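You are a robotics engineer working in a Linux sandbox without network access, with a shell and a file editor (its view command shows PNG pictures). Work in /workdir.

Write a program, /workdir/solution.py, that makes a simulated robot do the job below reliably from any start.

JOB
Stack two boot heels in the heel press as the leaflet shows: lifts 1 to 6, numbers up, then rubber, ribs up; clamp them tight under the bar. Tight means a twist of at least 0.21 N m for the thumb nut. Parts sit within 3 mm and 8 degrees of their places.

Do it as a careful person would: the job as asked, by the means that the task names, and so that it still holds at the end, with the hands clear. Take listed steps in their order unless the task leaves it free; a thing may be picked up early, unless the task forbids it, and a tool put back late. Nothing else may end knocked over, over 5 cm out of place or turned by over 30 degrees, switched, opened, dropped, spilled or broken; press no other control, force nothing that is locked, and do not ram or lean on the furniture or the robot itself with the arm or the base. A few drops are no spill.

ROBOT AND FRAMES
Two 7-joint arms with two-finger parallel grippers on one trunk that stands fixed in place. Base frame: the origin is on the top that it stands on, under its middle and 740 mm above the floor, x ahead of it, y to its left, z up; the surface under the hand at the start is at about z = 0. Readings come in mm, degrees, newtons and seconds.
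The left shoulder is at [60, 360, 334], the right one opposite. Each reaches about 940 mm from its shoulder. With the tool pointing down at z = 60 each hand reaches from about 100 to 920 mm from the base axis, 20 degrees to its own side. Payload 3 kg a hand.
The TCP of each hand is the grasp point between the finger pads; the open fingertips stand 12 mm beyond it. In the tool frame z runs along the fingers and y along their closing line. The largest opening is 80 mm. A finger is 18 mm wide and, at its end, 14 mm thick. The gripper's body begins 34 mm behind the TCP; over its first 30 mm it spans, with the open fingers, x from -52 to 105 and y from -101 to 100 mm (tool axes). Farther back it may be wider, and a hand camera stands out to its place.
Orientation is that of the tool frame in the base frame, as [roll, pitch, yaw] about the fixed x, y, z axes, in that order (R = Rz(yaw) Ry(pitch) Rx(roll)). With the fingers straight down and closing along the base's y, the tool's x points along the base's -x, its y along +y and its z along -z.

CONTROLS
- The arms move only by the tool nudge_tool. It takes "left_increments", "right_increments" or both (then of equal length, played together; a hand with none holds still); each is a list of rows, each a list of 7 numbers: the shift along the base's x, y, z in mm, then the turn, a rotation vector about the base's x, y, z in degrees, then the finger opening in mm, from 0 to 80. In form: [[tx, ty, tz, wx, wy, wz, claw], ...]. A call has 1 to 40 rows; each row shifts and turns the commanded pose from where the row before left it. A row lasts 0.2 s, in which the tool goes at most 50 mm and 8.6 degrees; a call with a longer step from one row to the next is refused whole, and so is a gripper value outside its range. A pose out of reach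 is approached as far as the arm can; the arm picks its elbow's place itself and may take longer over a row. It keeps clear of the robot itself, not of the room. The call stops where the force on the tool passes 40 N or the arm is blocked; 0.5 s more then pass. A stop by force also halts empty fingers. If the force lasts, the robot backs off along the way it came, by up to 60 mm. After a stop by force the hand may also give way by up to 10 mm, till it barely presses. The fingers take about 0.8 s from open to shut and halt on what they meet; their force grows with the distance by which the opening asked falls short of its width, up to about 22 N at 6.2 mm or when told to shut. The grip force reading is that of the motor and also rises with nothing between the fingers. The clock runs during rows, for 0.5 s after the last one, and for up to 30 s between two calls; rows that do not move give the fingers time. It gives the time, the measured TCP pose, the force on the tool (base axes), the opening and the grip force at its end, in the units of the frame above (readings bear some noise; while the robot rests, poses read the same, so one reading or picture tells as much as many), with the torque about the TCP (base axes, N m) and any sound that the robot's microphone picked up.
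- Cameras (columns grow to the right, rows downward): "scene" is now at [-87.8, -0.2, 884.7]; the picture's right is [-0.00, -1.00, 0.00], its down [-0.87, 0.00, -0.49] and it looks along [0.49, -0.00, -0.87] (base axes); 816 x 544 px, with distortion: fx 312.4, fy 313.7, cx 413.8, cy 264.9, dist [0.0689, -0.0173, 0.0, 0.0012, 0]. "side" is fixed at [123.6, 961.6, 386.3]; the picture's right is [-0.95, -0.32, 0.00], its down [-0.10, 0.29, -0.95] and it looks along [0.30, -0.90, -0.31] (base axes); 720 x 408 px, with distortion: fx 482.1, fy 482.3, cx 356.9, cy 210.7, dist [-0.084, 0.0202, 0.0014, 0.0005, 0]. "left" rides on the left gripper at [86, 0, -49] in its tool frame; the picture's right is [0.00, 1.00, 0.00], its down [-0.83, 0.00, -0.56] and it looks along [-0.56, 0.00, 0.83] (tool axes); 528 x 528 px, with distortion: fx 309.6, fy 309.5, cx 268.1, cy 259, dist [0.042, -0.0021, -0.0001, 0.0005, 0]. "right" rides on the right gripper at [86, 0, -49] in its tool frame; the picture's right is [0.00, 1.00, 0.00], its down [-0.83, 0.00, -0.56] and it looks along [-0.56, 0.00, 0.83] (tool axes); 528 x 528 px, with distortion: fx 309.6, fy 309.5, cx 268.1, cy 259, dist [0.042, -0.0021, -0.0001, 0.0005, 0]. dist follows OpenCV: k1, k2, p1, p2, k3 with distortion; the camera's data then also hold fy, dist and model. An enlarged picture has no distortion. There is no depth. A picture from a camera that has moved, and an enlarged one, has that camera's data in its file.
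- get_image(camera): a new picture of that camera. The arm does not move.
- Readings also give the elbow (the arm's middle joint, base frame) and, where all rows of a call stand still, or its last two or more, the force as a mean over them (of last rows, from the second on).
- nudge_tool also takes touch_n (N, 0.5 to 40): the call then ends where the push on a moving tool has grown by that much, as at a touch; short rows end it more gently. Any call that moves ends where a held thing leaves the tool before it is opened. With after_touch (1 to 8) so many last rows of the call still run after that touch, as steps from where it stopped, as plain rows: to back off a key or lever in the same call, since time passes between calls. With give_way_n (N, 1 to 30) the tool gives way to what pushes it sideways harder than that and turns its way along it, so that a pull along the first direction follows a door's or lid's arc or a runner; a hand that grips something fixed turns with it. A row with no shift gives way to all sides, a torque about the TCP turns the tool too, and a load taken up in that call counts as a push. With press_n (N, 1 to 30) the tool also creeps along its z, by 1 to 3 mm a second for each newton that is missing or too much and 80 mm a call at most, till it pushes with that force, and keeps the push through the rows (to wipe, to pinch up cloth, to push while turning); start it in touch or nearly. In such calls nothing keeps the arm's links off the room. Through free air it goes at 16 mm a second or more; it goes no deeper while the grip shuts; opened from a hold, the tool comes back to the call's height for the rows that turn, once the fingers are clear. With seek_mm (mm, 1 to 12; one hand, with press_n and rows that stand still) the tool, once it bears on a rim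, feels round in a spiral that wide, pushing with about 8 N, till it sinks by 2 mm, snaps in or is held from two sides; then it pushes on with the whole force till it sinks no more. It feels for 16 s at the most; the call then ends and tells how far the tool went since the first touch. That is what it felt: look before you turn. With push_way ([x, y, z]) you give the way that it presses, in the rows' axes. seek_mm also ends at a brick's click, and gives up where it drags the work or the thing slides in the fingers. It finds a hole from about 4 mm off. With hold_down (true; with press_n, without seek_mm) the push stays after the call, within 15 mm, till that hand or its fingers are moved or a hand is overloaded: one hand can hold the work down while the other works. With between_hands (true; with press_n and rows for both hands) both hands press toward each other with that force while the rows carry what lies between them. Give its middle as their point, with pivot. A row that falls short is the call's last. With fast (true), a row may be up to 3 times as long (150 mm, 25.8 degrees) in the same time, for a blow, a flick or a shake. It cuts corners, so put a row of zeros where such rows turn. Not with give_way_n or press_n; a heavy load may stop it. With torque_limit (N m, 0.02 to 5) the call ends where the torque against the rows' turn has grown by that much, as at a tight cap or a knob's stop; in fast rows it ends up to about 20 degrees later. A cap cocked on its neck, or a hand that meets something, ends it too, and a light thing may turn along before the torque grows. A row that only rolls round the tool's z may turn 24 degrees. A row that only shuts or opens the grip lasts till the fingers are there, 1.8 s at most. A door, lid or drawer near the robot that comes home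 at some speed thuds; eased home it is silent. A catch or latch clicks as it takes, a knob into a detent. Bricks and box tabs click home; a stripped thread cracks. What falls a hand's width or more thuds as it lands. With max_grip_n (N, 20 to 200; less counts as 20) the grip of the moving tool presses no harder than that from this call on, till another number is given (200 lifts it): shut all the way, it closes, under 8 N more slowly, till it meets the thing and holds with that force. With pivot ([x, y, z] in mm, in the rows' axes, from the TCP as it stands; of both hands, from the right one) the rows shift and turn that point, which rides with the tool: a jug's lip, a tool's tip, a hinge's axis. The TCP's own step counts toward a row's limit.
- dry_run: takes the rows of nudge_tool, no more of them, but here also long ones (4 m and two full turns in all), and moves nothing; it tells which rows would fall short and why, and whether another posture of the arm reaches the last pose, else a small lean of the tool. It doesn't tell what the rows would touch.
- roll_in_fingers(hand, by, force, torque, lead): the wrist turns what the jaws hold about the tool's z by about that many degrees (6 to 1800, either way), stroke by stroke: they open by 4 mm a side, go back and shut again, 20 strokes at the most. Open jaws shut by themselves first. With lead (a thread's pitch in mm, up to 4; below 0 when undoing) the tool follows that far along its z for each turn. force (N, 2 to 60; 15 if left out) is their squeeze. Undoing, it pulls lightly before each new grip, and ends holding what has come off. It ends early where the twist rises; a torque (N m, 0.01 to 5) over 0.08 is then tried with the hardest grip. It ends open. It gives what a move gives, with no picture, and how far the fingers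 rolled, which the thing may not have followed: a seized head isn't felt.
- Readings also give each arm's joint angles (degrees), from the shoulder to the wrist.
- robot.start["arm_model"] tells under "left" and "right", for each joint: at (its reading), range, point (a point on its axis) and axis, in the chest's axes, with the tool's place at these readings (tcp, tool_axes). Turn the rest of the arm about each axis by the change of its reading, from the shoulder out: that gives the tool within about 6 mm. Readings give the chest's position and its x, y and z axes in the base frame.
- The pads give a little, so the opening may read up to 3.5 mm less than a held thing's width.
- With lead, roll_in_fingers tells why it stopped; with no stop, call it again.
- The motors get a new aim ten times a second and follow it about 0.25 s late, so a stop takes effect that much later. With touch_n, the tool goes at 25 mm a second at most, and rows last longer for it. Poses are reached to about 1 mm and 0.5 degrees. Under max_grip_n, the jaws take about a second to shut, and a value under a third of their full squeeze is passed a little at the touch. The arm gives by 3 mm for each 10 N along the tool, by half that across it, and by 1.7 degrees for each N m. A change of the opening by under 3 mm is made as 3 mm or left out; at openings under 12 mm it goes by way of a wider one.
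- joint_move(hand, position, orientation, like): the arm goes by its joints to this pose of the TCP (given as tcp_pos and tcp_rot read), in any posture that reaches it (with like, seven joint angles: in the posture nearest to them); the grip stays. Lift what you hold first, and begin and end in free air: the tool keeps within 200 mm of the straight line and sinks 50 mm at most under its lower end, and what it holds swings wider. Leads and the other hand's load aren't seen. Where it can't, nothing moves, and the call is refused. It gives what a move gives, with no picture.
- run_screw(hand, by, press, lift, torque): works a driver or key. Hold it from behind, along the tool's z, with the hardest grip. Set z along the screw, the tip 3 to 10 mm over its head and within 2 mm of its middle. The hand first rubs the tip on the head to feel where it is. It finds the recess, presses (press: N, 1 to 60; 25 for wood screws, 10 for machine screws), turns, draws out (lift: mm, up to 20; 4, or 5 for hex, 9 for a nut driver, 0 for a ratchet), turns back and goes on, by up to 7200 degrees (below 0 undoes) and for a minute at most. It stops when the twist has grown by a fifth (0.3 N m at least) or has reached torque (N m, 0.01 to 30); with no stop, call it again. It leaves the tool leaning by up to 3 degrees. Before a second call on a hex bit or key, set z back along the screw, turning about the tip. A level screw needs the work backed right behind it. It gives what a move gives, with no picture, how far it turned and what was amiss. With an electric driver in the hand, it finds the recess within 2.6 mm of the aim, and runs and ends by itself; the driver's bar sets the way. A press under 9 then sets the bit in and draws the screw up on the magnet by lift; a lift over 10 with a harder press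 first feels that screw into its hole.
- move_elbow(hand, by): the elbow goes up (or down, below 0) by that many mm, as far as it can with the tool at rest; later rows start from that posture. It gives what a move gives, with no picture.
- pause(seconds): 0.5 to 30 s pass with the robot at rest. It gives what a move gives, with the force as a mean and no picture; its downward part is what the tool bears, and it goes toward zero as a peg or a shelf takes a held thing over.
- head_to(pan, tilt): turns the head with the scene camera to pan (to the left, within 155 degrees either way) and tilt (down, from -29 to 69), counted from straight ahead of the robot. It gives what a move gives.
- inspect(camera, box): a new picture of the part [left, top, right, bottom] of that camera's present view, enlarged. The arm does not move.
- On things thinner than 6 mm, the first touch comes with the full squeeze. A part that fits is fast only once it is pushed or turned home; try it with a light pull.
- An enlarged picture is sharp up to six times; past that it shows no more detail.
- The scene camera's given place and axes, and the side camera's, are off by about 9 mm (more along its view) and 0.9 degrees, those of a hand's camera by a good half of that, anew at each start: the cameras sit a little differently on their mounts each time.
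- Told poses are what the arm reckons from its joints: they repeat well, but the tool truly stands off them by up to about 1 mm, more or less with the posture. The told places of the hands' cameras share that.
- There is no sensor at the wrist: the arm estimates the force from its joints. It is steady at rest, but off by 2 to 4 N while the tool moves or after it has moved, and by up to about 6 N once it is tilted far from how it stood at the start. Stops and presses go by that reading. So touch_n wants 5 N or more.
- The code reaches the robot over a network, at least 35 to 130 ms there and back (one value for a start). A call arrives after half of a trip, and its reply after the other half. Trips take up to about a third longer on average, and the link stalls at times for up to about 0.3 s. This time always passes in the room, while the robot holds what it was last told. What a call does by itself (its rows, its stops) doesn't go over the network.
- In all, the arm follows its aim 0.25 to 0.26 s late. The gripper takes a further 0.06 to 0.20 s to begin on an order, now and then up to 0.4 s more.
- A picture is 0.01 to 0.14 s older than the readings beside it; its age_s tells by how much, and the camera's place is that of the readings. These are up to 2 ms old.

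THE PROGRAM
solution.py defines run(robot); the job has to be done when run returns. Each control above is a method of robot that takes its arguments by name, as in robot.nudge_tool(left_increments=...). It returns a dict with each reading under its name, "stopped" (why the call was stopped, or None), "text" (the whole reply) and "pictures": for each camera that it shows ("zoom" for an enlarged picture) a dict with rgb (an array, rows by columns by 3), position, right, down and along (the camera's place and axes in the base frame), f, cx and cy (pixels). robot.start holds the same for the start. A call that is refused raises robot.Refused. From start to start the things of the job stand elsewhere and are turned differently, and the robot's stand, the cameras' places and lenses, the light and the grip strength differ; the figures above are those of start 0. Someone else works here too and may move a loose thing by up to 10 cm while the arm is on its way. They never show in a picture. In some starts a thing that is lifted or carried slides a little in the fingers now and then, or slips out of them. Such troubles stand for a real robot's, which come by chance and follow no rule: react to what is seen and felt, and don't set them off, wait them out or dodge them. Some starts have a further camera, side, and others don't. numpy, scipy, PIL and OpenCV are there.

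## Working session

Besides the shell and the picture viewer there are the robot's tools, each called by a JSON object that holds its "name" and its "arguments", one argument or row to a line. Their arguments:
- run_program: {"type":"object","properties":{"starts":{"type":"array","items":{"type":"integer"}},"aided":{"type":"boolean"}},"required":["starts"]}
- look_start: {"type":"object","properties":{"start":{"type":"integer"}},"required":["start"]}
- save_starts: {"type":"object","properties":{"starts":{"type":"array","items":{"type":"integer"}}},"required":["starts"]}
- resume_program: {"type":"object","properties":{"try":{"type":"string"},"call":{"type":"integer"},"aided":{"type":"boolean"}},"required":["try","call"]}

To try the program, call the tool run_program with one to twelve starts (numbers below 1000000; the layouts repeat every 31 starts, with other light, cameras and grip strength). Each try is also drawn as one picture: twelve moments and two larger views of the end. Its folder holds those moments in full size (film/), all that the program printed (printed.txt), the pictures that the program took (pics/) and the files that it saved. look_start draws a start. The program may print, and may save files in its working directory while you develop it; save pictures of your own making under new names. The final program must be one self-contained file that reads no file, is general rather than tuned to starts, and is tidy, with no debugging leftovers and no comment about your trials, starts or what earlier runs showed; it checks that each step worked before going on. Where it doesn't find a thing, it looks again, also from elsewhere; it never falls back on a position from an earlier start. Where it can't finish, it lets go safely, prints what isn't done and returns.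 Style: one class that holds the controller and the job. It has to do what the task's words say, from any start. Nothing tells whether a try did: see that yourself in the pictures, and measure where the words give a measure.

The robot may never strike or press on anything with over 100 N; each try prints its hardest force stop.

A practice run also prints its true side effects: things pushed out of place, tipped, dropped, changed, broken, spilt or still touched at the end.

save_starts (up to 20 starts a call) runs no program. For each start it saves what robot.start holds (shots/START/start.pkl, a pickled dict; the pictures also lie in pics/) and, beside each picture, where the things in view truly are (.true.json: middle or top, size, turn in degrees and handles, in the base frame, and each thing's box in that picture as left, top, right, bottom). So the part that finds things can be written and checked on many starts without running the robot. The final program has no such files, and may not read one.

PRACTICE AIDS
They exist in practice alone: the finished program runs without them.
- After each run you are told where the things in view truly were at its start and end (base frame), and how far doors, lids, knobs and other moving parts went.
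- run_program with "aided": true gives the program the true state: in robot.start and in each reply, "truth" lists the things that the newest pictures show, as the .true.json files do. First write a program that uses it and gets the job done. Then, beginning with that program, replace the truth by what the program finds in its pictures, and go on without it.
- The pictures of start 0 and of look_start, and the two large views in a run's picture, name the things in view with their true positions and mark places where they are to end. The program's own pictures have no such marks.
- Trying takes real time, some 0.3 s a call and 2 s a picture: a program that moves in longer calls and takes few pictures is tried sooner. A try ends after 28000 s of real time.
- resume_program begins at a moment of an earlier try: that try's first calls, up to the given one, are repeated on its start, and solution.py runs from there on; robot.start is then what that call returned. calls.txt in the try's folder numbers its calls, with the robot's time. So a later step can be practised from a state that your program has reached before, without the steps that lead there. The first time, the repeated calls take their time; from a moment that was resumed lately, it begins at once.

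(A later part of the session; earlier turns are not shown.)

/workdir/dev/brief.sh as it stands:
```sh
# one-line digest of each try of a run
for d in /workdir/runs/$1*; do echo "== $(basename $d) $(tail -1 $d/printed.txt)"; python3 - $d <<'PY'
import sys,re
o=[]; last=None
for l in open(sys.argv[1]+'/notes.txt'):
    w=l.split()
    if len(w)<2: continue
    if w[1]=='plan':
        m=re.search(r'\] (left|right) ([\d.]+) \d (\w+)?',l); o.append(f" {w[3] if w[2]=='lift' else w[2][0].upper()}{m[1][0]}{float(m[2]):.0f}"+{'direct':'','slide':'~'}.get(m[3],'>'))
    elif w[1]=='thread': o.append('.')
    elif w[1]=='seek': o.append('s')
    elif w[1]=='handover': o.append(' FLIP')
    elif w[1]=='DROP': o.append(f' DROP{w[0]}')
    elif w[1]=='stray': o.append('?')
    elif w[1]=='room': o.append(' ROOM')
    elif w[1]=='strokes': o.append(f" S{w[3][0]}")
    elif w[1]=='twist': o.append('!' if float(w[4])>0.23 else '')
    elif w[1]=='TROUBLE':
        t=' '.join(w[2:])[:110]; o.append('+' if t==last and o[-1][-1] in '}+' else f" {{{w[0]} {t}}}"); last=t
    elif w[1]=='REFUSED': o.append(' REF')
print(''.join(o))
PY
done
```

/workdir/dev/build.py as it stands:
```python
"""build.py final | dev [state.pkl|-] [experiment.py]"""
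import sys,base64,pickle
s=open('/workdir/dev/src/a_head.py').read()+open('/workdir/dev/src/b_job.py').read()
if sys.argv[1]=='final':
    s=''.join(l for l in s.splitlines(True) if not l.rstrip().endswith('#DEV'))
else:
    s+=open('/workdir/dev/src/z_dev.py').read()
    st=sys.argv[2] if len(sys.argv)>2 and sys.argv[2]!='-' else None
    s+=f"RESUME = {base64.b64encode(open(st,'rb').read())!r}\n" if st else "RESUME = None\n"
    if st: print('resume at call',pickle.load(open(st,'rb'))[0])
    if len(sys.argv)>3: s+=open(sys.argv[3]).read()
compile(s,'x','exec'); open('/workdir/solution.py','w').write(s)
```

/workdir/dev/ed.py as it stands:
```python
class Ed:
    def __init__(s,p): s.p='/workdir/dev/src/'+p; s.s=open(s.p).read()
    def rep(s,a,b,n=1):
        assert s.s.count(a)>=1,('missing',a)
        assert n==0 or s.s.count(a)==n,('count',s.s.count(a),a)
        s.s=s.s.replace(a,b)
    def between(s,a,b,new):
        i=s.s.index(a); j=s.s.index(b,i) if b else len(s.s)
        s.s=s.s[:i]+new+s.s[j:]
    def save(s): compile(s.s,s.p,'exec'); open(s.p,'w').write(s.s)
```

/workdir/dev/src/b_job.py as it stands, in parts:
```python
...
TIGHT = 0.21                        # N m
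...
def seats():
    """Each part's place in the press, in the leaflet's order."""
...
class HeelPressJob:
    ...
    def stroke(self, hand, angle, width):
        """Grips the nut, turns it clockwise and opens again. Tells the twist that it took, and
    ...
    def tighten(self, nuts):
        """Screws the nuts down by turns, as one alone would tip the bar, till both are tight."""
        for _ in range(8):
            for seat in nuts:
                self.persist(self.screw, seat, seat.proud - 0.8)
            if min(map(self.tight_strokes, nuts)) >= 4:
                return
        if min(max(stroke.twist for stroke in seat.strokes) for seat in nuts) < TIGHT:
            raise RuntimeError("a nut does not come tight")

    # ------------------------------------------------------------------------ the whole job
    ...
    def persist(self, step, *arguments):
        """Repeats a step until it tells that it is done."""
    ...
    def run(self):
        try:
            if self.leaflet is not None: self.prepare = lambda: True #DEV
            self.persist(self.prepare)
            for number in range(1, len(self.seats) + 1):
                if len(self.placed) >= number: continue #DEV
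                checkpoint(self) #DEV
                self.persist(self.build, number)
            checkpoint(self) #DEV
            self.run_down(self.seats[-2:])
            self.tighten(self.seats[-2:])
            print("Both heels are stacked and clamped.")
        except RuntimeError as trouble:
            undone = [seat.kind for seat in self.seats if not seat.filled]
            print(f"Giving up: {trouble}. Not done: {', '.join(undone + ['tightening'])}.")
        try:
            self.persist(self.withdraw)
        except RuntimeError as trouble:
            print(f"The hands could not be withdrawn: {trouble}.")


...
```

View /tmp/m.png

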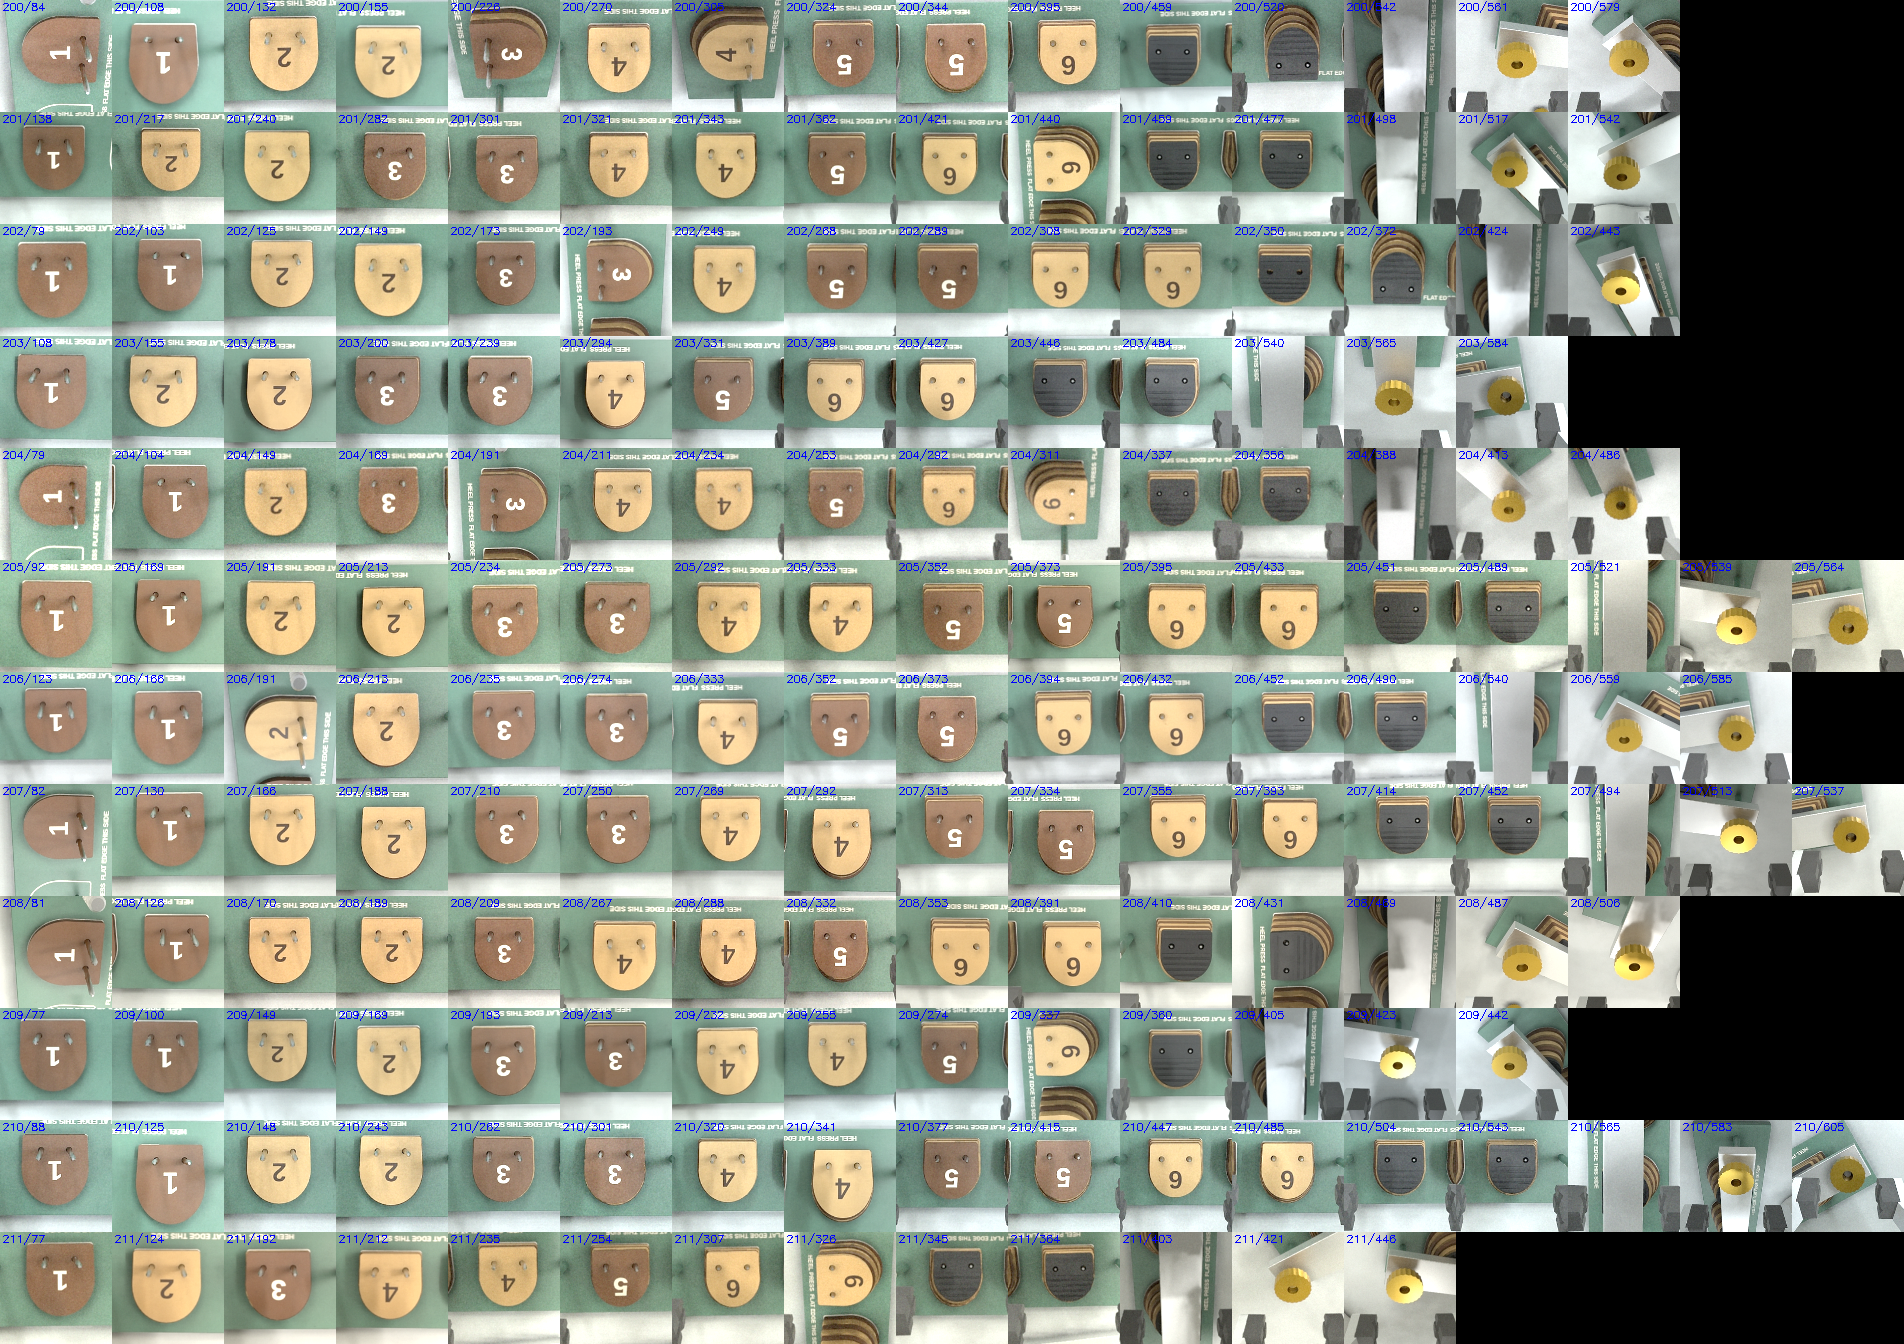

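```bash
cd /workdir/dev; cat > /tmp/edit3.py <<'EOF'
import sys; sys.path.insert(0,'/workdir/dev')
from ed import Ed
e=Ed('b_job.py')
e.rep('''        """Screws the nuts down by turns, as one alone would tip the bar, till both are tight."""
        for _ in range(8):
            for seat in nuts:
                self.persist(self.screw, seat, seat.proud - 0.8)
            if min(map(self.tight_strokes, nuts)) >= 4:
                return
        if min(max(stroke.twist for stroke in seat.strokes) for seat in nuts) < TIGHT:
            raise RuntimeError("a nut does not come tight")
''','''        """Screws the nuts down by turns, as one alone would tip the bar, till both are tight. Gives
        the greatest twist that each took."""
        for _ in range(8):
            for seat in nuts:
                self.persist(self.screw, seat, seat.proud - 0.8)
            if min(map(self.tight_strokes, nuts)) >= 4:
                break
        twists = [max(stroke.twist for stroke in seat.strokes) for seat in nuts]
        if min(twists) < TIGHT:
            raise RuntimeError("a nut does not come tight")
        return twists
''')
e.rep('''            self.tighten(self.seats[-2:])
            print("Both heels are stacked and clamped.")
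''','''            first, second = self.tighten(self.seats[-2:])
            print(f"Both heels are stacked and clamped; the nuts took {first:.2f} and {second:.2f} N m.")
''')
e.save()
EOF
python3 /tmp/edit3.py; python3 build.py dev
```

```text
(no output)
```

{"name": "run_program", "arguments": {
  "starts": [212,213,214,215,216,217,218,219,220,221,222,223]
}}

```text
start 212: the program ran to its end; ended at 1733 s after 987 calls; force stops 0; side effects: none; picture: runs/063_start212/film.png
truly, at the start (base frame, mm): heel press middle [240.0, 107.0, 44.0], turned -80.0 degrees; heel lift middle [209.0, 376.0, 4.0], turned -116.0 degrees; heel lift middle [529.0, -99.0, 4.0], turned -78.0 degrees; heel lift middle [157.0, -79.0, 4.0], turned -76.0 degrees; heel lift middle [345.0, 286.0, 4.0], turned -93.0 degrees; heel lift middle [118.0, -174.0, 4.0], turned -114.0 degrees; heel lift middle [485.0, 395.0, 4.0], turned -83.0 degrees; heel lift middle [251.0, -124.0, 4.0], turned -114.0 degrees; heel lift middle [206.0, 286.0, 4.0], turned -81.0 degrees; heel lift middle [490.0, 32.0, 4.0], turned -94.0 degrees; heel lift middle [388.0, 365.0, 4.0], turned -89.0 degrees; heel lift middle [458.0, 288.0, 4.0], turned -116.0 degrees; heel lift middle [365.0, -80.0, 4.0], turned -107.0 degrees; rubber top piece middle [449.0, 178.0, 3.0], turned -92.0 degrees; rubber top piece middle [433.0, -184.0, 3.0], turned -129.0 degrees; clamp bar middle [360.0, 104.0, 6.0], turned -89.0 degrees
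truly, at the end (base frame, mm): heel press middle [241.0, 107.0, 44.0], turned -80.0 degrees; heel lift middle [239.0, 150.0, 17.0], turned -80.0 degrees; heel lift middle [254.0, 66.0, 17.0], turned -80.0 degrees; heel lift middle [253.0, 67.0, 24.0], turned -79.0 degrees; heel lift middle [238.0, 149.0, 24.0], turned -80.0 degrees; heel lift middle [251.0, 66.0, 31.0], turned -80.0 degrees; heel lift middle [236.0, 148.0, 31.0], turned -80.0 degrees; heel lift middle [249.0, 65.0, 38.0], turned -80.0 degrees; heel lift middle [235.0, 149.0, 38.0], turned -80.0 degrees; heel lift middle [248.0, 66.0, 45.0], turned -80.0 degrees; heel lift middle [233.0, 149.0, 45.0], turned -80.0 degrees; heel lift middle [232.0, 148.0, 52.0], turned -80.0 degrees; heel lift middle [247.0, 65.0, 52.0], turned -80.0 degrees; rubber top piece middle [231.0, 147.0, 58.0], turned -80.0 degrees; rubber top piece middle [246.0, 65.0, 58.0], turned -80.0 degrees; clamp bar middle [236.0, 105.0, 67.0], turned -80.0 degrees
Trying again: the fingers did not close on the lift 2.
Both heels are stacked and clamped; the nuts took 0.34 and 0.32 N m.
placed 17
calls 987 pictures 168 real 2338 cpu 122 MB 268

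start 213: the program ran to its end; ended at 1771 s after 1006 calls; force stops 0; side effects: none; picture: runs/063_start213/film.png
truly, at the start (base frame, mm): heel press middle [233.0, 309.0, 44.0], turned -78.0 degrees; heel lift middle [243.0, 592.0, 4.0], turned -112.0 degrees; heel lift middle [331.0, -40.0, 4.0], turned -89.0 degrees; heel lift middle [260.0, 106.0, 4.0], turned -107.0 degrees; heel lift middle [352.0, 462.0, 4.0], turned -95.0 degrees; heel lift middle [147.0, 52.0, 4.0], turned -100.0 degrees; heel lift middle [479.0, 601.0, 4.0], turned -89.0 degrees; heel lift middle [355.0, 131.0, 4.0], turned -81.0 degrees; heel lift middle [202.0, 505.0, 4.0], turned -114.0 degrees; heel lift middle [473.0, 199.0, 4.0], turned -88.0 degrees; heel lift middle [347.0, 595.0, 4.0], turned -62.0 degrees; heel lift middle [466.0, 475.0, 4.0], turned -106.0 degrees; heel lift middle [440.0, 122.0, 4.0], turned -122.0 degrees; rubber top piece middle [479.0, 380.0, 3.0], turned -74.0 degrees; rubber top piece middle [370.0, 39.0, 3.0], turned -125.0 degrees; clamp bar middle [365.0, 299.0, 6.0], turned -98.0 degrees
truly, at the end (base frame, mm): heel press middle [231.0, 309.0, 44.0], turned -78.0 degrees; heel lift middle [228.0, 351.0, 17.0], turned -78.0 degrees; heel lift middle [244.0, 269.0, 17.0], turned -78.0 degrees; heel lift middle [243.0, 269.0, 24.0], turned -78.0 degrees; heel lift middle [226.0, 351.0, 24.0], turned -78.0 degrees; heel lift middle [241.0, 268.0, 31.0], turned -78.0 degrees; heel lift middle [224.0, 351.0, 31.0], turned -78.0 degrees; heel lift middle [240.0, 269.0, 38.0], turned -78.0 degrees; heel lift middle [223.0, 351.0, 38.0], turned -78.0 degrees; heel lift middle [239.0, 268.0, 45.0], turned -78.0 degrees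; heel lift middle [221.0, 351.0, 45.0], turned -78.0 degrees; heel lift middle [220.0, 350.0, 52.0], turned -78.0 degrees; heel lift middle [237.0, 268.0, 52.0], turned -78.0 degrees; rubber top piece middle [219.0, 350.0, 58.0], turned -78.0 degrees; rubber top piece middle [236.0, 268.0, 58.0], turned -78.0 degrees; clamp bar middle [226.0, 308.0, 67.0], turned 102.0 degrees
Both heels are stacked and clamped; the nuts took 0.40 and 0.36 N m.
placed 17
calls 1006 pictures 158 real 2023 cpu 104 MB 268

start 214: the program ran to its end; ended at 1364 s after 802 calls; force stops 0; side effects: none; picture: runs/063_start214/film.png
truly, at the start (base frame, mm): heel press middle [254.0, 88.0, 44.0], turned -76.0 degrees; heel lift middle [229.0, 364.0, 4.0], turned -112.0 degrees; heel lift middle [442.0, -166.0, 4.0], turned -71.0 degrees; heel lift middle [235.0, -92.0, 4.0], turned -85.0 degrees; heel lift middle [354.0, 290.0, 4.0], turned -98.0 degrees; heel lift middle [178.0, -171.0, 4.0], turned -95.0 degrees; heel lift middle [446.0, 420.0, 4.0], turned -103.0 degrees; heel lift middle [327.0, -102.0, 4.0], turned -92.0 degrees; heel lift middle [196.0, 268.0, 4.0], turned -98.0 degrees; heel lift middle [495.0, 51.0, 4.0], turned -95.0 degrees; heel lift middle [328.0, 402.0, 4.0], turned -61.0 degrees; heel lift middle [488.0, 283.0, 4.0], turned -113.0 degrees; heel lift middle [463.0, -69.0, 4.0], turned -126.0 degrees; rubber top piece middle [453.0, 179.0, 3.0], turned -93.0 degrees; rubber top piece middle [328.0, -215.0, 3.0], turned -69.0 degrees; clamp bar middle [370.0, 108.0, 6.0], turned -94.0 degrees
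truly, at the end (base frame, mm): heel press middle [257.0, 86.0, 44.0], turned -77.0 degrees; heel lift middle [253.0, 129.0, 17.0], turned -77.0 degrees; heel lift middle [272.0, 46.0, 17.0], turned -77.0 degrees; heel lift middle [270.0, 45.0, 24.0], turned -77.0 degrees; heel lift middle [251.0, 128.0, 24.0], turned -77.0 degrees; heel lift middle [268.0, 45.0, 31.0], turned -77.0 degrees; heel lift middle [249.0, 127.0, 31.0], turned -77.0 degrees; heel lift middle [266.0, 45.0, 38.0], turned -77.0 degrees; heel lift middle [249.0, 127.0, 38.0], turned -77.0 degrees; heel lift middle [265.0, 44.0, 45.0], turned -77.0 degrees; heel lift middle [247.0, 127.0, 45.0], turned -77.0 degrees; heel lift middle [246.0, 126.0, 52.0], turned -77.0 degrees; heel lift middle [264.0, 44.0, 52.0], turned -77.0 degrees; rubber top piece middle [244.0, 126.0, 58.0], turned -77.0 degrees; rubber top piece middle [263.0, 44.0, 58.0], turned -77.0 degrees; clamp bar middle [252.0, 84.0, 67.0], turned -77.0 degrees
Trying again: the lift 4 does not lie as it did.
Trying again: the nut slipped out of the fingers.
Both heels are stacked and clamped; the nuts took 0.40 and 0.37 N m.
placed 17
calls 802 pictures 157 real 1837 cpu 96 MB 357

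start 215: the program ran to its end; ended at 1451 s after 794 calls; force stops 0; side effects: none; picture: runs/063_start215/film.png
truly, at the start (base frame, mm): heel press middle [233.0, 86.0, 44.0], turned -83.0 degrees; heel lift middle [213.0, 365.0, 4.0], turned -90.0 degrees; heel lift middle [423.0, -180.0, 4.0], turned -76.0 degrees; heel lift middle [242.0, -92.0, 4.0], turned -75.0 degrees; heel lift middle [346.0, 274.0, 4.0], turned -92.0 degrees; heel lift middle [132.0, -98.0, 4.0], turned -75.0 degrees; heel lift middle [520.0, 324.0, 4.0], turned -87.0 degrees; heel lift middle [339.0, -83.0, 4.0], turned -90.0 degrees; heel lift middle [229.0, 294.0, 4.0], turned -83.0 degrees; heel lift middle [438.0, 44.0, 4.0], turned -96.0 degrees; heel lift middle [447.0, 368.0, 4.0], turned -83.0 degrees; heel lift middle [328.0, 356.0, 4.0], turned -115.0 degrees; heel lift middle [424.0, -39.0, 4.0], turned -112.0 degrees; rubber top piece middle [422.0, 263.0, 3.0], turned -80.0 degrees; rubber top piece middle [237.0, -204.0, 3.0], turned -114.0 degrees; clamp bar middle [342.0, 112.0, 6.0], turned -83.0 degrees
truly, at the end (base frame, mm): heel press middle [231.0, 86.0, 44.0], turned -83.0 degrees; heel lift middle [231.0, 127.0, 17.0], turned -83.0 degrees; heel lift middle [241.0, 45.0, 17.0], turned -83.0 degrees; heel lift middle [239.0, 44.0, 24.0], turned -83.0 degrees; heel lift middle [229.0, 128.0, 24.0], turned -83.0 degrees; heel lift middle [238.0, 44.0, 31.0], turned -83.0 degrees; heel lift middle [227.0, 128.0, 31.0], turned -83.0 degrees; heel lift middle [235.0, 44.0, 38.0], turned -83.0 degrees; heel lift middle [226.0, 127.0, 38.0], turned -83.0 degrees; heel lift middle [235.0, 43.0, 45.0], turned -83.0 degrees; heel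 lift middle [224.0, 128.0, 45.0], turned -83.0 degrees; heel lift middle [223.0, 127.0, 52.0], turned -83.0 degrees; heel lift middle [234.0, 43.0, 52.0], turned -83.0 degrees; rubber top piece middle [222.0, 127.0, 58.0], turned -83.0 degrees; rubber top piece middle [232.0, 43.0, 58.0], turned -83.0 degrees; clamp bar middle [226.0, 84.0, 67.0], turned -83.0 degrees
Trying again: the lift 2 does not lie as it did.
Both heels are stacked and clamped; the nuts took 0.58 and 0.65 N m.
placed 17
calls 794 pictures 151 real 1733 cpu 135 MB 268

start 216: the program ran to its end; ended at 2226 s after 1243 calls; force stops 0; side effects: none; picture: runs/063_start216/film.png
truly, at the start (base frame, mm): heel press middle [238.0, 411.0, 44.0], turned -100.0 degrees; heel lift middle [151.0, 692.0, 4.0], turned -121.0 degrees; heel lift middle [431.0, 137.0, 4.0], turned -95.0 degrees; heel lift middle [252.0, 220.0, 4.0], turned -90.0 degrees; heel lift middle [330.0, 598.0, 4.0], turned -101.0 degrees; heel lift middle [124.0, 215.0, 4.0], turned -88.0 degrees; heel lift middle [424.0, 701.0, 4.0], turned -117.0 degrees; heel lift middle [330.0, 208.0, 4.0], turned -94.0 degrees; heel lift middle [159.0, 588.0, 4.0], turned -67.0 degrees; heel lift middle [416.0, 321.0, 4.0], turned -107.0 degrees; heel lift middle [333.0, 719.0, 4.0], turned -97.0 degrees; heel lift middle [441.0, 603.0, 4.0], turned -90.0 degrees; heel lift middle [416.0, 227.0, 4.0], turned -75.0 degrees; rubber top piece middle [474.0, 517.0, 3.0], turned -119.0 degrees; rubber top piece middle [312.0, 79.0, 3.0], turned -86.0 degrees; clamp bar middle [342.0, 398.0, 6.0], turned -92.0 degrees
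truly, at the end (base frame, mm): heel press middle [234.0, 414.0, 44.0], turned -100.0 degrees; heel lift middle [245.0, 455.0, 17.0], turned -100.0 degrees; heel lift middle [232.0, 372.0, 17.0], turned -100.0 degrees; heel lift middle [230.0, 372.0, 24.0], turned -99.0 degrees; heel lift middle [244.0, 455.0, 24.0], turned -100.0 degrees; heel lift middle [228.0, 372.0, 31.0], turned -99.0 degrees; heel lift middle [243.0, 455.0, 31.0], turned -100.0 degrees; heel lift middle [227.0, 373.0, 38.0], turned -99.0 degrees; heel lift middle [241.0, 456.0, 38.0], turned -100.0 degrees; heel lift middle [225.0, 373.0, 45.0], turned -100.0 degrees; heel lift middle [239.0, 456.0, 45.0], turned -100.0 degrees; heel lift middle [238.0, 456.0, 52.0], turned -99.0 degrees; heel lift middle [224.0, 373.0, 52.0], turned -100.0 degrees; rubber top piece middle [236.0, 456.0, 58.0], turned -100.0 degrees; rubber top piece middle [222.0, 374.0, 58.0], turned -100.0 degrees; clamp bar middle [227.0, 416.0, 67.0], turned 80.0 degrees
Trying again: the lift 2 slipped out of the fingers.
Trying again: the nut slipped out of the fingers.
Trying again: the nut slipped out of the fingers.
Both heels are stacked and clamped; the nuts took 0.41 and 0.41 N m.
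placed 17
calls 1243 pictures 204 real 2509 cpu 192 MB 288

start 217: the program ran to its end; ended at 1603 s after 940 calls; force stops 1, the hardest at 40 N; side effects: none; picture: runs/063_start217/film.png
truly, at the start (base frame, mm): heel press middle [232.0, 97.0, 44.0], turned -98.0 degrees; heel lift middle [211.0, 397.0, 4.0], turned -77.0 degrees; heel lift middle [426.0, -219.0, 4.0], turned -65.0 degrees; heel lift middle [197.0, -75.0, 4.0], turned -110.0 degrees; heel lift middle [335.0, 277.0, 4.0], turned -100.0 degrees; heel lift middle [238.0, -172.0, 4.0], turned -104.0 degrees; heel lift middle [428.0, 360.0, 4.0], turned -75.0 degrees; heel lift middle [315.0, -86.0, 4.0], turned -101.0 degrees; heel lift middle [223.0, 281.0, 4.0], turned -90.0 degrees; heel lift middle [461.0, -7.0, 4.0], turned -114.0 degrees; heel lift middle [318.0, 409.0, 4.0], turned -97.0 degrees; heel lift middle [465.0, 262.0, 4.0], turned -106.0 degrees; heel lift middle [413.0, -136.0, 4.0], turned -79.0 degrees; rubber top piece middle [444.0, 185.0, 3.0], turned -88.0 degrees; rubber top piece middle [314.0, -169.0, 3.0], turned -101.0 degrees; clamp bar middle [356.0, 109.0, 6.0], turned -78.0 degrees
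truly, at the end (base frame, mm): heel press middle [227.0, 96.0, 44.0], turned -99.0 degrees; heel lift middle [238.0, 137.0, 17.0], turned -99.0 degrees; heel lift middle [227.0, 54.0, 17.0], turned -98.0 degrees; heel lift middle [225.0, 54.0, 24.0], turned -98.0 degrees; heel lift middle [237.0, 137.0, 24.0], turned -99.0 degrees; heel lift middle [223.0, 55.0, 31.0], turned -98.0 degrees; heel lift middle [236.0, 138.0, 31.0], turned -99.0 degrees; heel lift middle [221.0, 55.0, 38.0], turned -98.0 degrees; heel lift middle [234.0, 138.0, 38.0], turned -98.0 degrees; heel lift middle [221.0, 55.0, 45.0], turned -98.0 degrees; heel lift middle [233.0, 139.0, 45.0], turned -98.0 degrees; heel lift middle [232.0, 138.0, 52.0], turned -98.0 degrees; heel lift middle [219.0, 55.0, 52.0], turned -99.0 degrees; rubber top piece middle [230.0, 138.0, 58.0], turned -98.0 degrees; rubber top piece middle [217.0, 55.0, 58.0], turned -98.0 degrees; clamp bar middle [222.0, 97.0, 67.0], turned 81.0 degrees
Trying again: the lift 1 slipped out of the fingers.
Trying again: the nut slipped out of the fingers.
Both heels are stacked and clamped; the nuts took 0.43 and 0.34 N m.
placed 17
calls 940 pictures 169 real 2003 cpu 120 MB 351

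start 218: the program ran to its end; ended at 1905 s after 1104 calls; force stops 0; side effects: none; picture: runs/063_start218/film.png
truly, at the start (base frame, mm): heel press middle [262.0, 305.0, 44.0], turned -87.0 degrees; heel lift middle [149.0, 510.0, 4.0], turned -128.0 degrees; heel lift middle [452.0, 33.0, 4.0], turned -69.0 degrees; heel lift middle [156.0, 125.0, 4.0], turned -95.0 degrees; heel lift middle [355.0, 468.0, 4.0], turned -89.0 degrees; heel lift middle [241.0, 98.0, 4.0], turned -61.0 degrees; heel lift middle [410.0, 556.0, 4.0], turned -93.0 degrees; heel lift middle [351.0, 103.0, 4.0], turned -83.0 degrees; heel lift middle [271.0, 476.0, 4.0], turned -71.0 degrees; heel lift middle [494.0, 216.0, 4.0], turned -130.0 degrees; heel lift middle [243.0, 566.0, 4.0], turned -100.0 degrees; heel lift middle [493.0, 467.0, 4.0], turned -88.0 degrees; heel lift middle [452.0, 133.0, 4.0], turned -100.0 degrees; rubber top piece middle [498.0, 365.0, 3.0], turned -93.0 degrees; rubber top piece middle [231.0, 6.0, 3.0], turned -102.0 degrees; clamp bar middle [357.0, 292.0, 6.0], turned -86.0 degrees
truly, at the end (base frame, mm): heel press middle [261.0, 305.0, 44.0], turned -87.0 degrees; heel lift middle [265.0, 347.0, 17.0], turned -87.0 degrees; heel lift middle [268.0, 264.0, 17.0], turned -87.0 degrees; heel lift middle [266.0, 263.0, 24.0], turned -87.0 degrees; heel lift middle [263.0, 347.0, 24.0], turned -87.0 degrees; heel lift middle [265.0, 263.0, 31.0], turned -88.0 degrees; heel lift middle [262.0, 347.0, 31.0], turned -87.0 degrees; heel lift middle [263.0, 263.0, 38.0], turned -88.0 degrees; heel lift middle [260.0, 347.0, 38.0], turned -87.0 degrees; heel lift middle [262.0, 263.0, 45.0], turned -88.0 degrees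; heel lift middle [259.0, 347.0, 45.0], turned -87.0 degrees; heel lift middle [257.0, 347.0, 52.0], turned -87.0 degrees; heel lift middle [261.0, 263.0, 52.0], turned -87.0 degrees; rubber top piece middle [256.0, 346.0, 58.0], turned -87.0 degrees; rubber top piece middle [260.0, 263.0, 58.0], turned -87.0 degrees; clamp bar middle [256.0, 304.0, 67.0], turned 93.0 degrees
Trying again: the fingers did not close on the lift 1.
Both heels are stacked and clamped; the nuts took 0.34 and 0.48 N m.
placed 17
calls 1104 pictures 174 real 2234 cpu 123 MB 348

start 219: the program ran to its end; ended at 1477 s after 834 calls; force stops 0; side effects: none; picture: runs/063_start219/film.png
truly, at the start (base frame, mm): heel press middle [262.0, 102.0, 44.0], turned -103.0 degrees; heel lift middle [205.0, 416.0, 4.0], turned -93.0 degrees; heel lift middle [482.0, -178.0, 4.0], turned -110.0 degrees; heel lift middle [134.0, -29.0, 4.0], turned -107.0 degrees; heel lift middle [344.0, 292.0, 4.0], turned -93.0 degrees; heel lift middle [182.0, -125.0, 4.0], turned -53.0 degrees; heel lift middle [454.0, 372.0, 4.0], turned -64.0 degrees; heel lift middle [359.0, -106.0, 4.0], turned -85.0 degrees; heel lift middle [224.0, 288.0, 4.0], turned -54.0 degrees; heel lift middle [468.0, -11.0, 4.0], turned -93.0 degrees; heel lift middle [342.0, 412.0, 4.0], turned -86.0 degrees; heel lift middle [453.0, 248.0, 4.0], turned -96.0 degrees; heel lift middle [437.0, -96.0, 4.0], turned -89.0 degrees; rubber top piece middle [437.0, 166.0, 3.0], turned -83.0 degrees; rubber top piece middle [363.0, -192.0, 3.0], turned -92.0 degrees; clamp bar middle [368.0, 100.0, 6.0], turned -90.0 degrees
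truly, at the end (base frame, mm): heel press middle [262.0, 103.0, 44.0], turned -103.0 degrees; heel lift middle [277.0, 143.0, 17.0], turned -103.0 degrees; heel lift middle [258.0, 60.0, 17.0], turned -102.0 degrees; heel lift middle [256.0, 61.0, 24.0], turned -102.0 degrees; heel lift middle [275.0, 143.0, 24.0], turned -102.0 degrees; heel lift middle [255.0, 62.0, 31.0], turned -102.0 degrees; heel lift middle [273.0, 143.0, 31.0], turned -102.0 degrees; heel lift middle [254.0, 62.0, 38.0], turned -102.0 degrees; heel lift middle [272.0, 144.0, 38.0], turned -103.0 degrees; heel lift middle [252.0, 62.0, 45.0], turned -103.0 degrees; heel lift middle [271.0, 145.0, 45.0], turned -102.0 degrees; heel lift middle [269.0, 144.0, 52.0], turned -103.0 degrees; heel lift middle [251.0, 62.0, 52.0], turned -103.0 degrees; rubber top piece middle [267.0, 144.0, 58.0], turned -103.0 degrees; rubber top piece middle [249.0, 62.0, 58.0], turned -103.0 degrees; clamp bar middle [257.0, 103.0, 67.0], turned -103.0 degrees
Trying again: the lift 3 slipped out of the fingers.
Trying again: the lift 5 slipped out of the fingers.
Trying again: the right hand did not get there (out of reach).
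Both heels are stacked and clamped; the nuts took 0.49 and 0.50 N m.
placed 17
calls 834 pictures 165 real 1717 cpu 116 MB 350

start 220: the program ran to its end; ended at 1974 s after 1198 calls; force stops 0; side effects: none; picture: runs/063_start220/film.png
truly, at the start (base frame, mm): heel press middle [230.0, 288.0, 44.0], turned -89.0 degrees; heel lift middle [156.0, 509.0, 4.0], turned -94.0 degrees; heel lift middle [499.0, 48.0, 4.0], turned -85.0 degrees; heel lift middle [249.0, 114.0, 4.0], turned -88.0 degrees; heel lift middle [340.0, 485.0, 4.0], turned -108.0 degrees; heel lift middle [135.0, 41.0, 4.0], turned -104.0 degrees; heel lift middle [440.0, 566.0, 4.0], turned -102.0 degrees; heel lift middle [326.0, 127.0, 4.0], turned -100.0 degrees; heel lift middle [257.0, 509.0, 4.0], turned -82.0 degrees; heel lift middle [465.0, 188.0, 4.0], turned -95.0 degrees; heel lift middle [339.0, 570.0, 4.0], turned -73.0 degrees; heel lift middle [462.0, 470.0, 4.0], turned -86.0 degrees; heel lift middle [423.0, 105.0, 4.0], turned -94.0 degrees; rubber top piece middle [439.0, 358.0, 3.0], turned -101.0 degrees; rubber top piece middle [367.0, 24.0, 3.0], turned -55.0 degrees; clamp bar middle [327.0, 299.0, 6.0], turned -84.0 degrees
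truly, at the end (base frame, mm): heel press middle [228.0, 283.0, 44.0], turned -91.0 degrees; heel lift middle [234.0, 325.0, 17.0], turned -91.0 degrees; heel lift middle [232.0, 242.0, 17.0], turned -91.0 degrees; heel lift middle [231.0, 241.0, 24.0], turned -91.0 degrees; heel lift middle [232.0, 325.0, 24.0], turned -91.0 degrees; heel lift middle [229.0, 241.0, 31.0], turned -91.0 degrees; heel lift middle [231.0, 326.0, 31.0], turned -90.0 degrees; heel lift middle [228.0, 241.0, 38.0], turned -91.0 degrees; heel lift middle [229.0, 326.0, 38.0], turned -91.0 degrees; heel lift middle [226.0, 242.0, 45.0], turned -91.0 degrees; heel lift middle [227.0, 326.0, 45.0], turned -91.0 degrees; heel lift middle [226.0, 325.0, 52.0], turned -91.0 degrees; heel lift middle [225.0, 242.0, 52.0], turned -91.0 degrees; rubber top piece middle [225.0, 326.0, 58.0], turned -91.0 degrees; rubber top piece middle [224.0, 242.0, 58.0], turned -91.0 degrees; clamp bar middle [223.0, 284.0, 67.0], turned 89.0 degrees
Trying again: the lift 5 does not lie as it did.
Both heels are stacked and clamped; the nuts took 0.29 and 0.38 N m.
placed 17
calls 1198 pictures 179 real 2421 cpu 108 MB 270

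start 221: the program ran to its end; ended at 1393 s after 796 calls; force stops 0; side effects: none; picture: runs/063_start221/film.png
truly, at the start (base frame, mm): heel press middle [253.0, 90.0, 44.0], turned -96.0 degrees; heel lift middle [198.0, 412.0, 4.0], turned -110.0 degrees; heel lift middle [495.0, -191.0, 4.0], turned -86.0 degrees; heel lift middle [257.0, -84.0, 4.0], turned -94.0 degrees; heel lift middle [349.0, 274.0, 4.0], turned -100.0 degrees; heel lift middle [170.0, -195.0, 4.0], turned -86.0 degrees; heel lift middle [502.0, 368.0, 4.0], turned -70.0 degrees; heel lift middle [354.0, -82.0, 4.0], turned -72.0 degrees; heel lift middle [215.0, 281.0, 4.0], turned -107.0 degrees; heel lift middle [482.0, 36.0, 4.0], turned -88.0 degrees; heel lift middle [355.0, 404.0, 4.0], turned -83.0 degrees; heel lift middle [446.0, 281.0, 4.0], turned -67.0 degrees; heel lift middle [445.0, -54.0, 4.0], turned -103.0 degrees; rubber top piece middle [462.0, 193.0, 3.0], turned -95.0 degrees; rubber top piece middle [243.0, -184.0, 3.0], turned -66.0 degrees; clamp bar middle [368.0, 110.0, 6.0], turned -88.0 degrees
truly, at the end (base frame, mm): heel press middle [253.0, 89.0, 44.0], turned -95.0 degrees; heel lift middle [262.0, 131.0, 17.0], turned -95.0 degrees; heel lift middle [255.0, 47.0, 17.0], turned -95.0 degrees; heel lift middle [253.0, 47.0, 24.0], turned -95.0 degrees; heel lift middle [260.0, 131.0, 24.0], turned -95.0 degrees; heel lift middle [251.0, 47.0, 31.0], turned -95.0 degrees; heel lift middle [259.0, 131.0, 31.0], turned -95.0 degrees; heel lift middle [250.0, 47.0, 38.0], turned -95.0 degrees; heel lift middle [258.0, 131.0, 38.0], turned -95.0 degrees; heel lift middle [249.0, 48.0, 45.0], turned -95.0 degrees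; heel lift middle [256.0, 131.0, 45.0], turned -95.0 degrees; heel lift middle [254.0, 131.0, 52.0], turned -95.0 degrees; heel lift middle [247.0, 47.0, 52.0], turned -95.0 degrees; rubber top piece middle [253.0, 131.0, 58.0], turned -96.0 degrees; rubber top piece middle [246.0, 47.0, 58.0], turned -95.0 degrees; clamp bar middle [248.0, 89.0, 67.0], turned -95.0 degrees
Both heels are stacked and clamped; the nuts took 0.45 and 0.65 N m.
placed 17
calls 796 pictures 141 real 1718 cpu 84 MB 244

start 222: the program ran to its end; ended at 1334 s after 773 calls; force stops 0; side effects: none; picture: runs/063_start222/film.png
truly, at the start (base frame, mm): heel press middle [226.0, 108.0, 44.0], turned -119.0 degrees; heel lift middle [184.0, 382.0, 4.0], turned -119.0 degrees; heel lift middle [415.0, -238.0, 4.0], turned -78.0 degrees; heel lift middle [262.0, -65.0, 4.0], turned -91.0 degrees; heel lift middle [331.0, 292.0, 4.0], turned -96.0 degrees; heel lift middle [170.0, -146.0, 4.0], turned -110.0 degrees; heel lift middle [419.0, 368.0, 4.0], turned -135.0 degrees; heel lift middle [356.0, -98.0, 4.0], turned -86.0 degrees; heel lift middle [188.0, 280.0, 4.0], turned -109.0 degrees; heel lift middle [482.0, 22.0, 4.0], turned -69.0 degrees; heel lift middle [304.0, 399.0, 4.0], turned -99.0 degrees; heel lift middle [499.0, 269.0, 4.0], turned -98.0 degrees; heel lift middle [445.0, -64.0, 4.0], turned -109.0 degrees; rubber top piece middle [422.0, 263.0, 3.0], turned -72.0 degrees; rubber top piece middle [286.0, -180.0, 3.0], turned -105.0 degrees; clamp bar middle [366.0, 88.0, 6.0], turned -86.0 degrees
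truly, at the end (base frame, mm): heel press middle [227.0, 106.0, 44.0], turned -119.0 degrees; heel lift middle [253.0, 141.0, 17.0], turned -119.0 degrees; heel lift middle [212.0, 67.0, 17.0], turned -119.0 degrees; heel lift middle [210.0, 68.0, 24.0], turned -119.0 degrees; heel lift middle [251.0, 141.0, 24.0], turned -119.0 degrees; heel lift middle [208.0, 69.0, 31.0], turned -119.0 degrees; heel lift middle [249.0, 142.0, 31.0], turned -119.0 degrees; heel lift middle [207.0, 69.0, 38.0], turned -119.0 degrees; heel lift middle [248.0, 143.0, 38.0], turned -119.0 degrees; heel lift middle [206.0, 70.0, 45.0], turned -119.0 degrees; heel lift middle [247.0, 144.0, 45.0], turned -119.0 degrees; heel lift middle [245.0, 144.0, 52.0], turned -119.0 degrees; heel lift middle [205.0, 70.0, 52.0], turned -119.0 degrees; rubber top piece middle [244.0, 144.0, 58.0], turned -119.0 degrees; rubber top piece middle [203.0, 71.0, 58.0], turned -119.0 degrees; clamp bar middle [222.0, 108.0, 67.0], turned -119.0 degrees
Both heels are stacked and clamped; the nuts took 0.60 and 0.57 N m.
placed 17
calls 773 pictures 141 real 1651 cpu 83 MB 246

start 223: the program ran to its end; ended at 1745 s after 968 calls; force stops 0; side effects: none; picture: runs/063_start223/film.png
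truly, at the start (base frame, mm): heel press middle [272.0, 312.0, 44.0], turned -86.0 degrees; heel lift middle [140.0, 510.0, 4.0], turned -118.0 degrees; heel lift middle [523.0, 39.0, 4.0], turned -62.0 degrees; heel lift middle [253.0, 110.0, 4.0], turned -118.0 degrees; heel lift middle [345.0, 489.0, 4.0], turned -106.0 degrees; heel lift middle [157.0, 131.0, 4.0], turned -120.0 degrees; heel lift middle [443.0, 578.0, 4.0], turned -119.0 degrees; heel lift middle [339.0, 115.0, 4.0], turned -103.0 degrees; heel lift middle [261.0, 475.0, 4.0], turned -85.0 degrees; heel lift middle [461.0, 220.0, 4.0], turned -97.0 degrees; heel lift middle [295.0, 583.0, 4.0], turned -50.0 degrees; heel lift middle [471.0, 454.0, 4.0], turned -105.0 degrees; heel lift middle [421.0, 82.0, 4.0], turned -68.0 degrees; rubber top piece middle [458.0, 377.0, 3.0], turned -92.0 degrees; rubber top piece middle [262.0, 24.0, 3.0], turned -121.0 degrees; clamp bar middle [376.0, 295.0, 6.0], turned -87.0 degrees
truly, at the end (base frame, mm): heel press middle [269.0, 312.0, 44.0], turned -88.0 degrees; heel lift middle [273.0, 353.0, 17.0], turned -89.0 degrees; heel lift middle [276.0, 270.0, 17.0], turned -88.0 degrees; heel lift middle [274.0, 270.0, 24.0], turned -88.0 degrees; heel lift middle [271.0, 355.0, 24.0], turned -87.0 degrees; heel lift middle [273.0, 270.0, 31.0], turned -88.0 degrees; heel lift middle [270.0, 354.0, 31.0], turned -87.0 degrees; heel lift middle [271.0, 270.0, 38.0], turned -88.0 degrees; heel lift middle [268.0, 355.0, 38.0], turned -87.0 degrees; heel lift middle [270.0, 270.0, 45.0], turned -88.0 degrees; heel lift middle [266.0, 354.0, 45.0], turned -87.0 degrees; heel lift middle [265.0, 353.0, 52.0], turned -88.0 degrees; heel lift middle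 [269.0, 269.0, 52.0], turned -88.0 degrees; rubber top piece middle [264.0, 353.0, 58.0], turned -88.0 degrees; rubber top piece middle [267.0, 269.0, 58.0], turned -88.0 degrees; clamp bar middle [264.0, 311.0, 67.0], turned 92.0 degrees
Both heels are stacked and clamped; the nuts took 0.40 and 0.36 N m.
placed 17
calls 968 pictures 153 real 1993 cpu 94 MB 268
```

```bash
cd /workdir/dev; bash brief.sh 063 | cut -c1-420; for s in 212 218 217 219; do grep -n "TROUBLE\|passed\|40 N" /workdir/runs/063_start$s/notes.txt | sed 's/  */ /g' | cut -c1-230; done
```

```text
== 063_start212 calls 987 pictures 168 real 2338 cpu 122 MB 268
 1r6. 1r3. 2l3 {[91] the fingers did not close on the lift 2} 2r14. 2r2. 3r9. 3l2> 3r2. 4r2. 4r3. 5r1> 5r2. 5l4. 6l2. 6r2. Rr2. Rr1. Br0~ Br0s. Nr0. Nr0.. Sr Sr Sr Srs Sl Sr! Sr Sr Sr!! Sr! Sr!! Sr!!
== 063_start213 calls 1006 pictures 158 real 2023 cpu 104 MB 268
 REF REF REF REF REF 1r2. 1l9. 2r2. 2l11. 3r3. 3l1> 3r5. 4r2. 4l11> 4r5. 5r1> 5r2. 5l1> 5r3. 6r2. 6l2> 6r3. Rr2. Rl2> Rr3. Br10.ss. Nr0.s. Nr4. Sr Sl Sr Sl!! Sr Sl!! Sr!! Sl!! Sr!! Sl!!
== 063_start214 calls 802 pictures 157 real 1837 cpu 96 MB 357
 1r1. 1r2. 2r3. 2r2. 3l2. 3l3. 4l2. 4r9~? {[181] the lift 4 does not lie as it did} 4r2. 5r1> 5r2. 5l3. 6l2. 6r3. Rr2. Rr1. Br4s. Nr0. Nr0 {[388] the nut slipped out of the fingers}? Nr0.s. Sr Sr Sr Sr! Sr!! Sr!! Sr!! Sr!!
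== 063_start215 calls 794 pictures 151 real 1733 cpu 135 MB 268
 1r3. 1l9. 2r6? {[88] the lift 2 does not lie as it did} 2l4> 2l2.s. 2r7. 3r3. 3l4. 4l2. 4r2. 5r2. 5l4. 6l2. 6r2. Rl2. Rr2. Br1~ Br0s. Nr0.s. Nr0.s. Sr Sr Sr Sr! Sr!! Sr!! Sr!! Sr!!
== 063_start216 calls 1243 pictures 204 real 2509 cpu 192 MB 288
 1r5. 1l9. 2r2. 2l5 {[123] the lift 2 slipped out of the fingers} 2l10. 3r11> 3r2. 3l17 REF REF REF. 4r2. 4l4> 4l6. 5l0> 5r2. 5l5. 6l0> 6r2. 6l1> 6l7. Rr2. Rl2> Rl6. Br2~ Bl10s. Nr5 {[522] the nut slipped out of the fingers} Nr5 FLIP REF Nr3. Nl4 {[598] the nut slipped out of the fingers} Nl4. Sr Sl Sr Sl Sr! Sl Sr! Sl!! Sr! Sl! Sr!! Sl!!
== 063_start217 calls 940 pictures 169 real 2003 cpu 120 MB 351
 1r2. 1l7 {[79] the lift 1 slipped out of the fingers} 2l2. 2r2. 3l3. 3l2. 4l2. 4r9~ 4r2. 5r2. 5r3. 6r2. 6r2. Rr2. Rr1. Br0s. Nr1 {[368] the nut slipped out of the fingers}? Nr1 FLIP Nl1.s. Nr1. Sr! Sr Sr! Sr Sr!! Sr! Sr Sr!! Sr!! Sr!!
== 063_start218 calls 1104 pictures 174 real 2234 cpu 123 MB 348
 1r2. 1l13> {[79] the fingers did not close on the lift 1}? 1l6> 1r2. 2r2. 2l4. 3r3. 3l1> 3r2. 4r2. 4l4. 5r5. 5l5. 6r2. 6l2> 6r2. Rr2.s. Rl5> Rr2. Bl1~ Br1s. Nr0. Nr2 REF. Sr Sl Sr Sl Sr Sl!! Sr! Sl!! Sr!! Sl!! Sr!! Sl!!
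== 063_start219 calls 834 pictures 165 real 1717 cpu 116 MB 350
 1r4. 1l6. 2l3. 2l1. 3l2 {[129] the lift 3 slipped out of the fingers} 3r3. 3l2. 4r2. 4r4. 5r2. 5l2 {[266] the lift 5 slipped out of the fingers}? 5r5. 6r2. 6r2. Rr2. Rr1. Bl1~ Br1s. Nr0.. Nr0. Sr Sr {[633] the right hand did not get there (out of reach)} Sr Sr Sr!! Sr!! Sr!! Sr!! Sr!!
== 063_start220 calls 1198 pictures 179 real 2421 cpu 108 MB 270
 1r6. 1l10. 2r2. 2l5. 3r3. 3l1> 3r2. 4r2. 4l5. 5l2> 5r2. 5l5? {[267] the lift 5 does not lie as it did} 5l7. 6r2. 6l1> 6r3. Rr1. Rl1> Rr2. Bl1~ Br4s. Nr0. Nr3 REF. Sr Sr Sr Sr! Sr!! Sr!! Sr Sr!! Sr! Sr!! Sr! Sr!!
== 063_start221 calls 796 pictures 141 real 1718 cpu 84 MB 244
 1r4. 1r4. 2r2. 2r2. 3l2. 3l4. 4l2. 4r6> 4r2. 5r2> 5r2. 5l2. 6l2. 6l3. Rl2.s. Rr3. Br0~ Br0s. Nr0. Nr0. Sr Sr Sr Sr!! Sr!! Sr!! Sr!! Sr!!
== 063_start222 calls 773 pictures 141 real 1651 cpu 83 MB 246
 1r2. 1r11~ 1r2. 2r2. 2r2. 3l2. 3l2. 4l2. 4r8> 4r2. 5r2. 5r3. 6r2. 6r3. Rl2. Rl2. Br1s. Nr2.. Nr0.. Sr Sr Sr Sr! Sr!! Sr!! Sr!! Sr!!
== 063_start223 calls 968 pictures 153 real 1993 cpu 94 MB 268
 1r5. 1l13> 1r2. 2r2. 2l4. 3r3. 3l8. 4r2. 4l6. 5r2. 5l4. 6r2. 6l2> 6r2. Rr2. Rr9.s. Bl1~ Br1s. Nr0.. Nr2 REF REF. Sr Sl Sr Sl Sr! Sl!! Sr!! Sl!! Sr Sl!!
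191:[91] TROUBLE the fingers did not close on the lift 2
174:[79] TROUBLE the fingers did not close on the lift 1
184:[79] TROUBLE the lift 1 slipped out of the fingers
704:[368] TROUBLE the nut slipped out of the fingers
959:[555] nudge r t965 [210. 0.2 87.9] q [ 46 6 19 158 -6 17 -31] F [ 2.1 0. -0.4] w 28.50 stopped in row 1 (right hand): the force on the tool passed its limit at 40 N (the readings are from after the stop); the commanded pose is
250:[129] TROUBLE the lift 3 slipped out of the fingers
509:[266] TROUBLE the lift 5 slipped out of the fingers
1053:[633] TROUBLE the right hand did not get there (out of reach)
```

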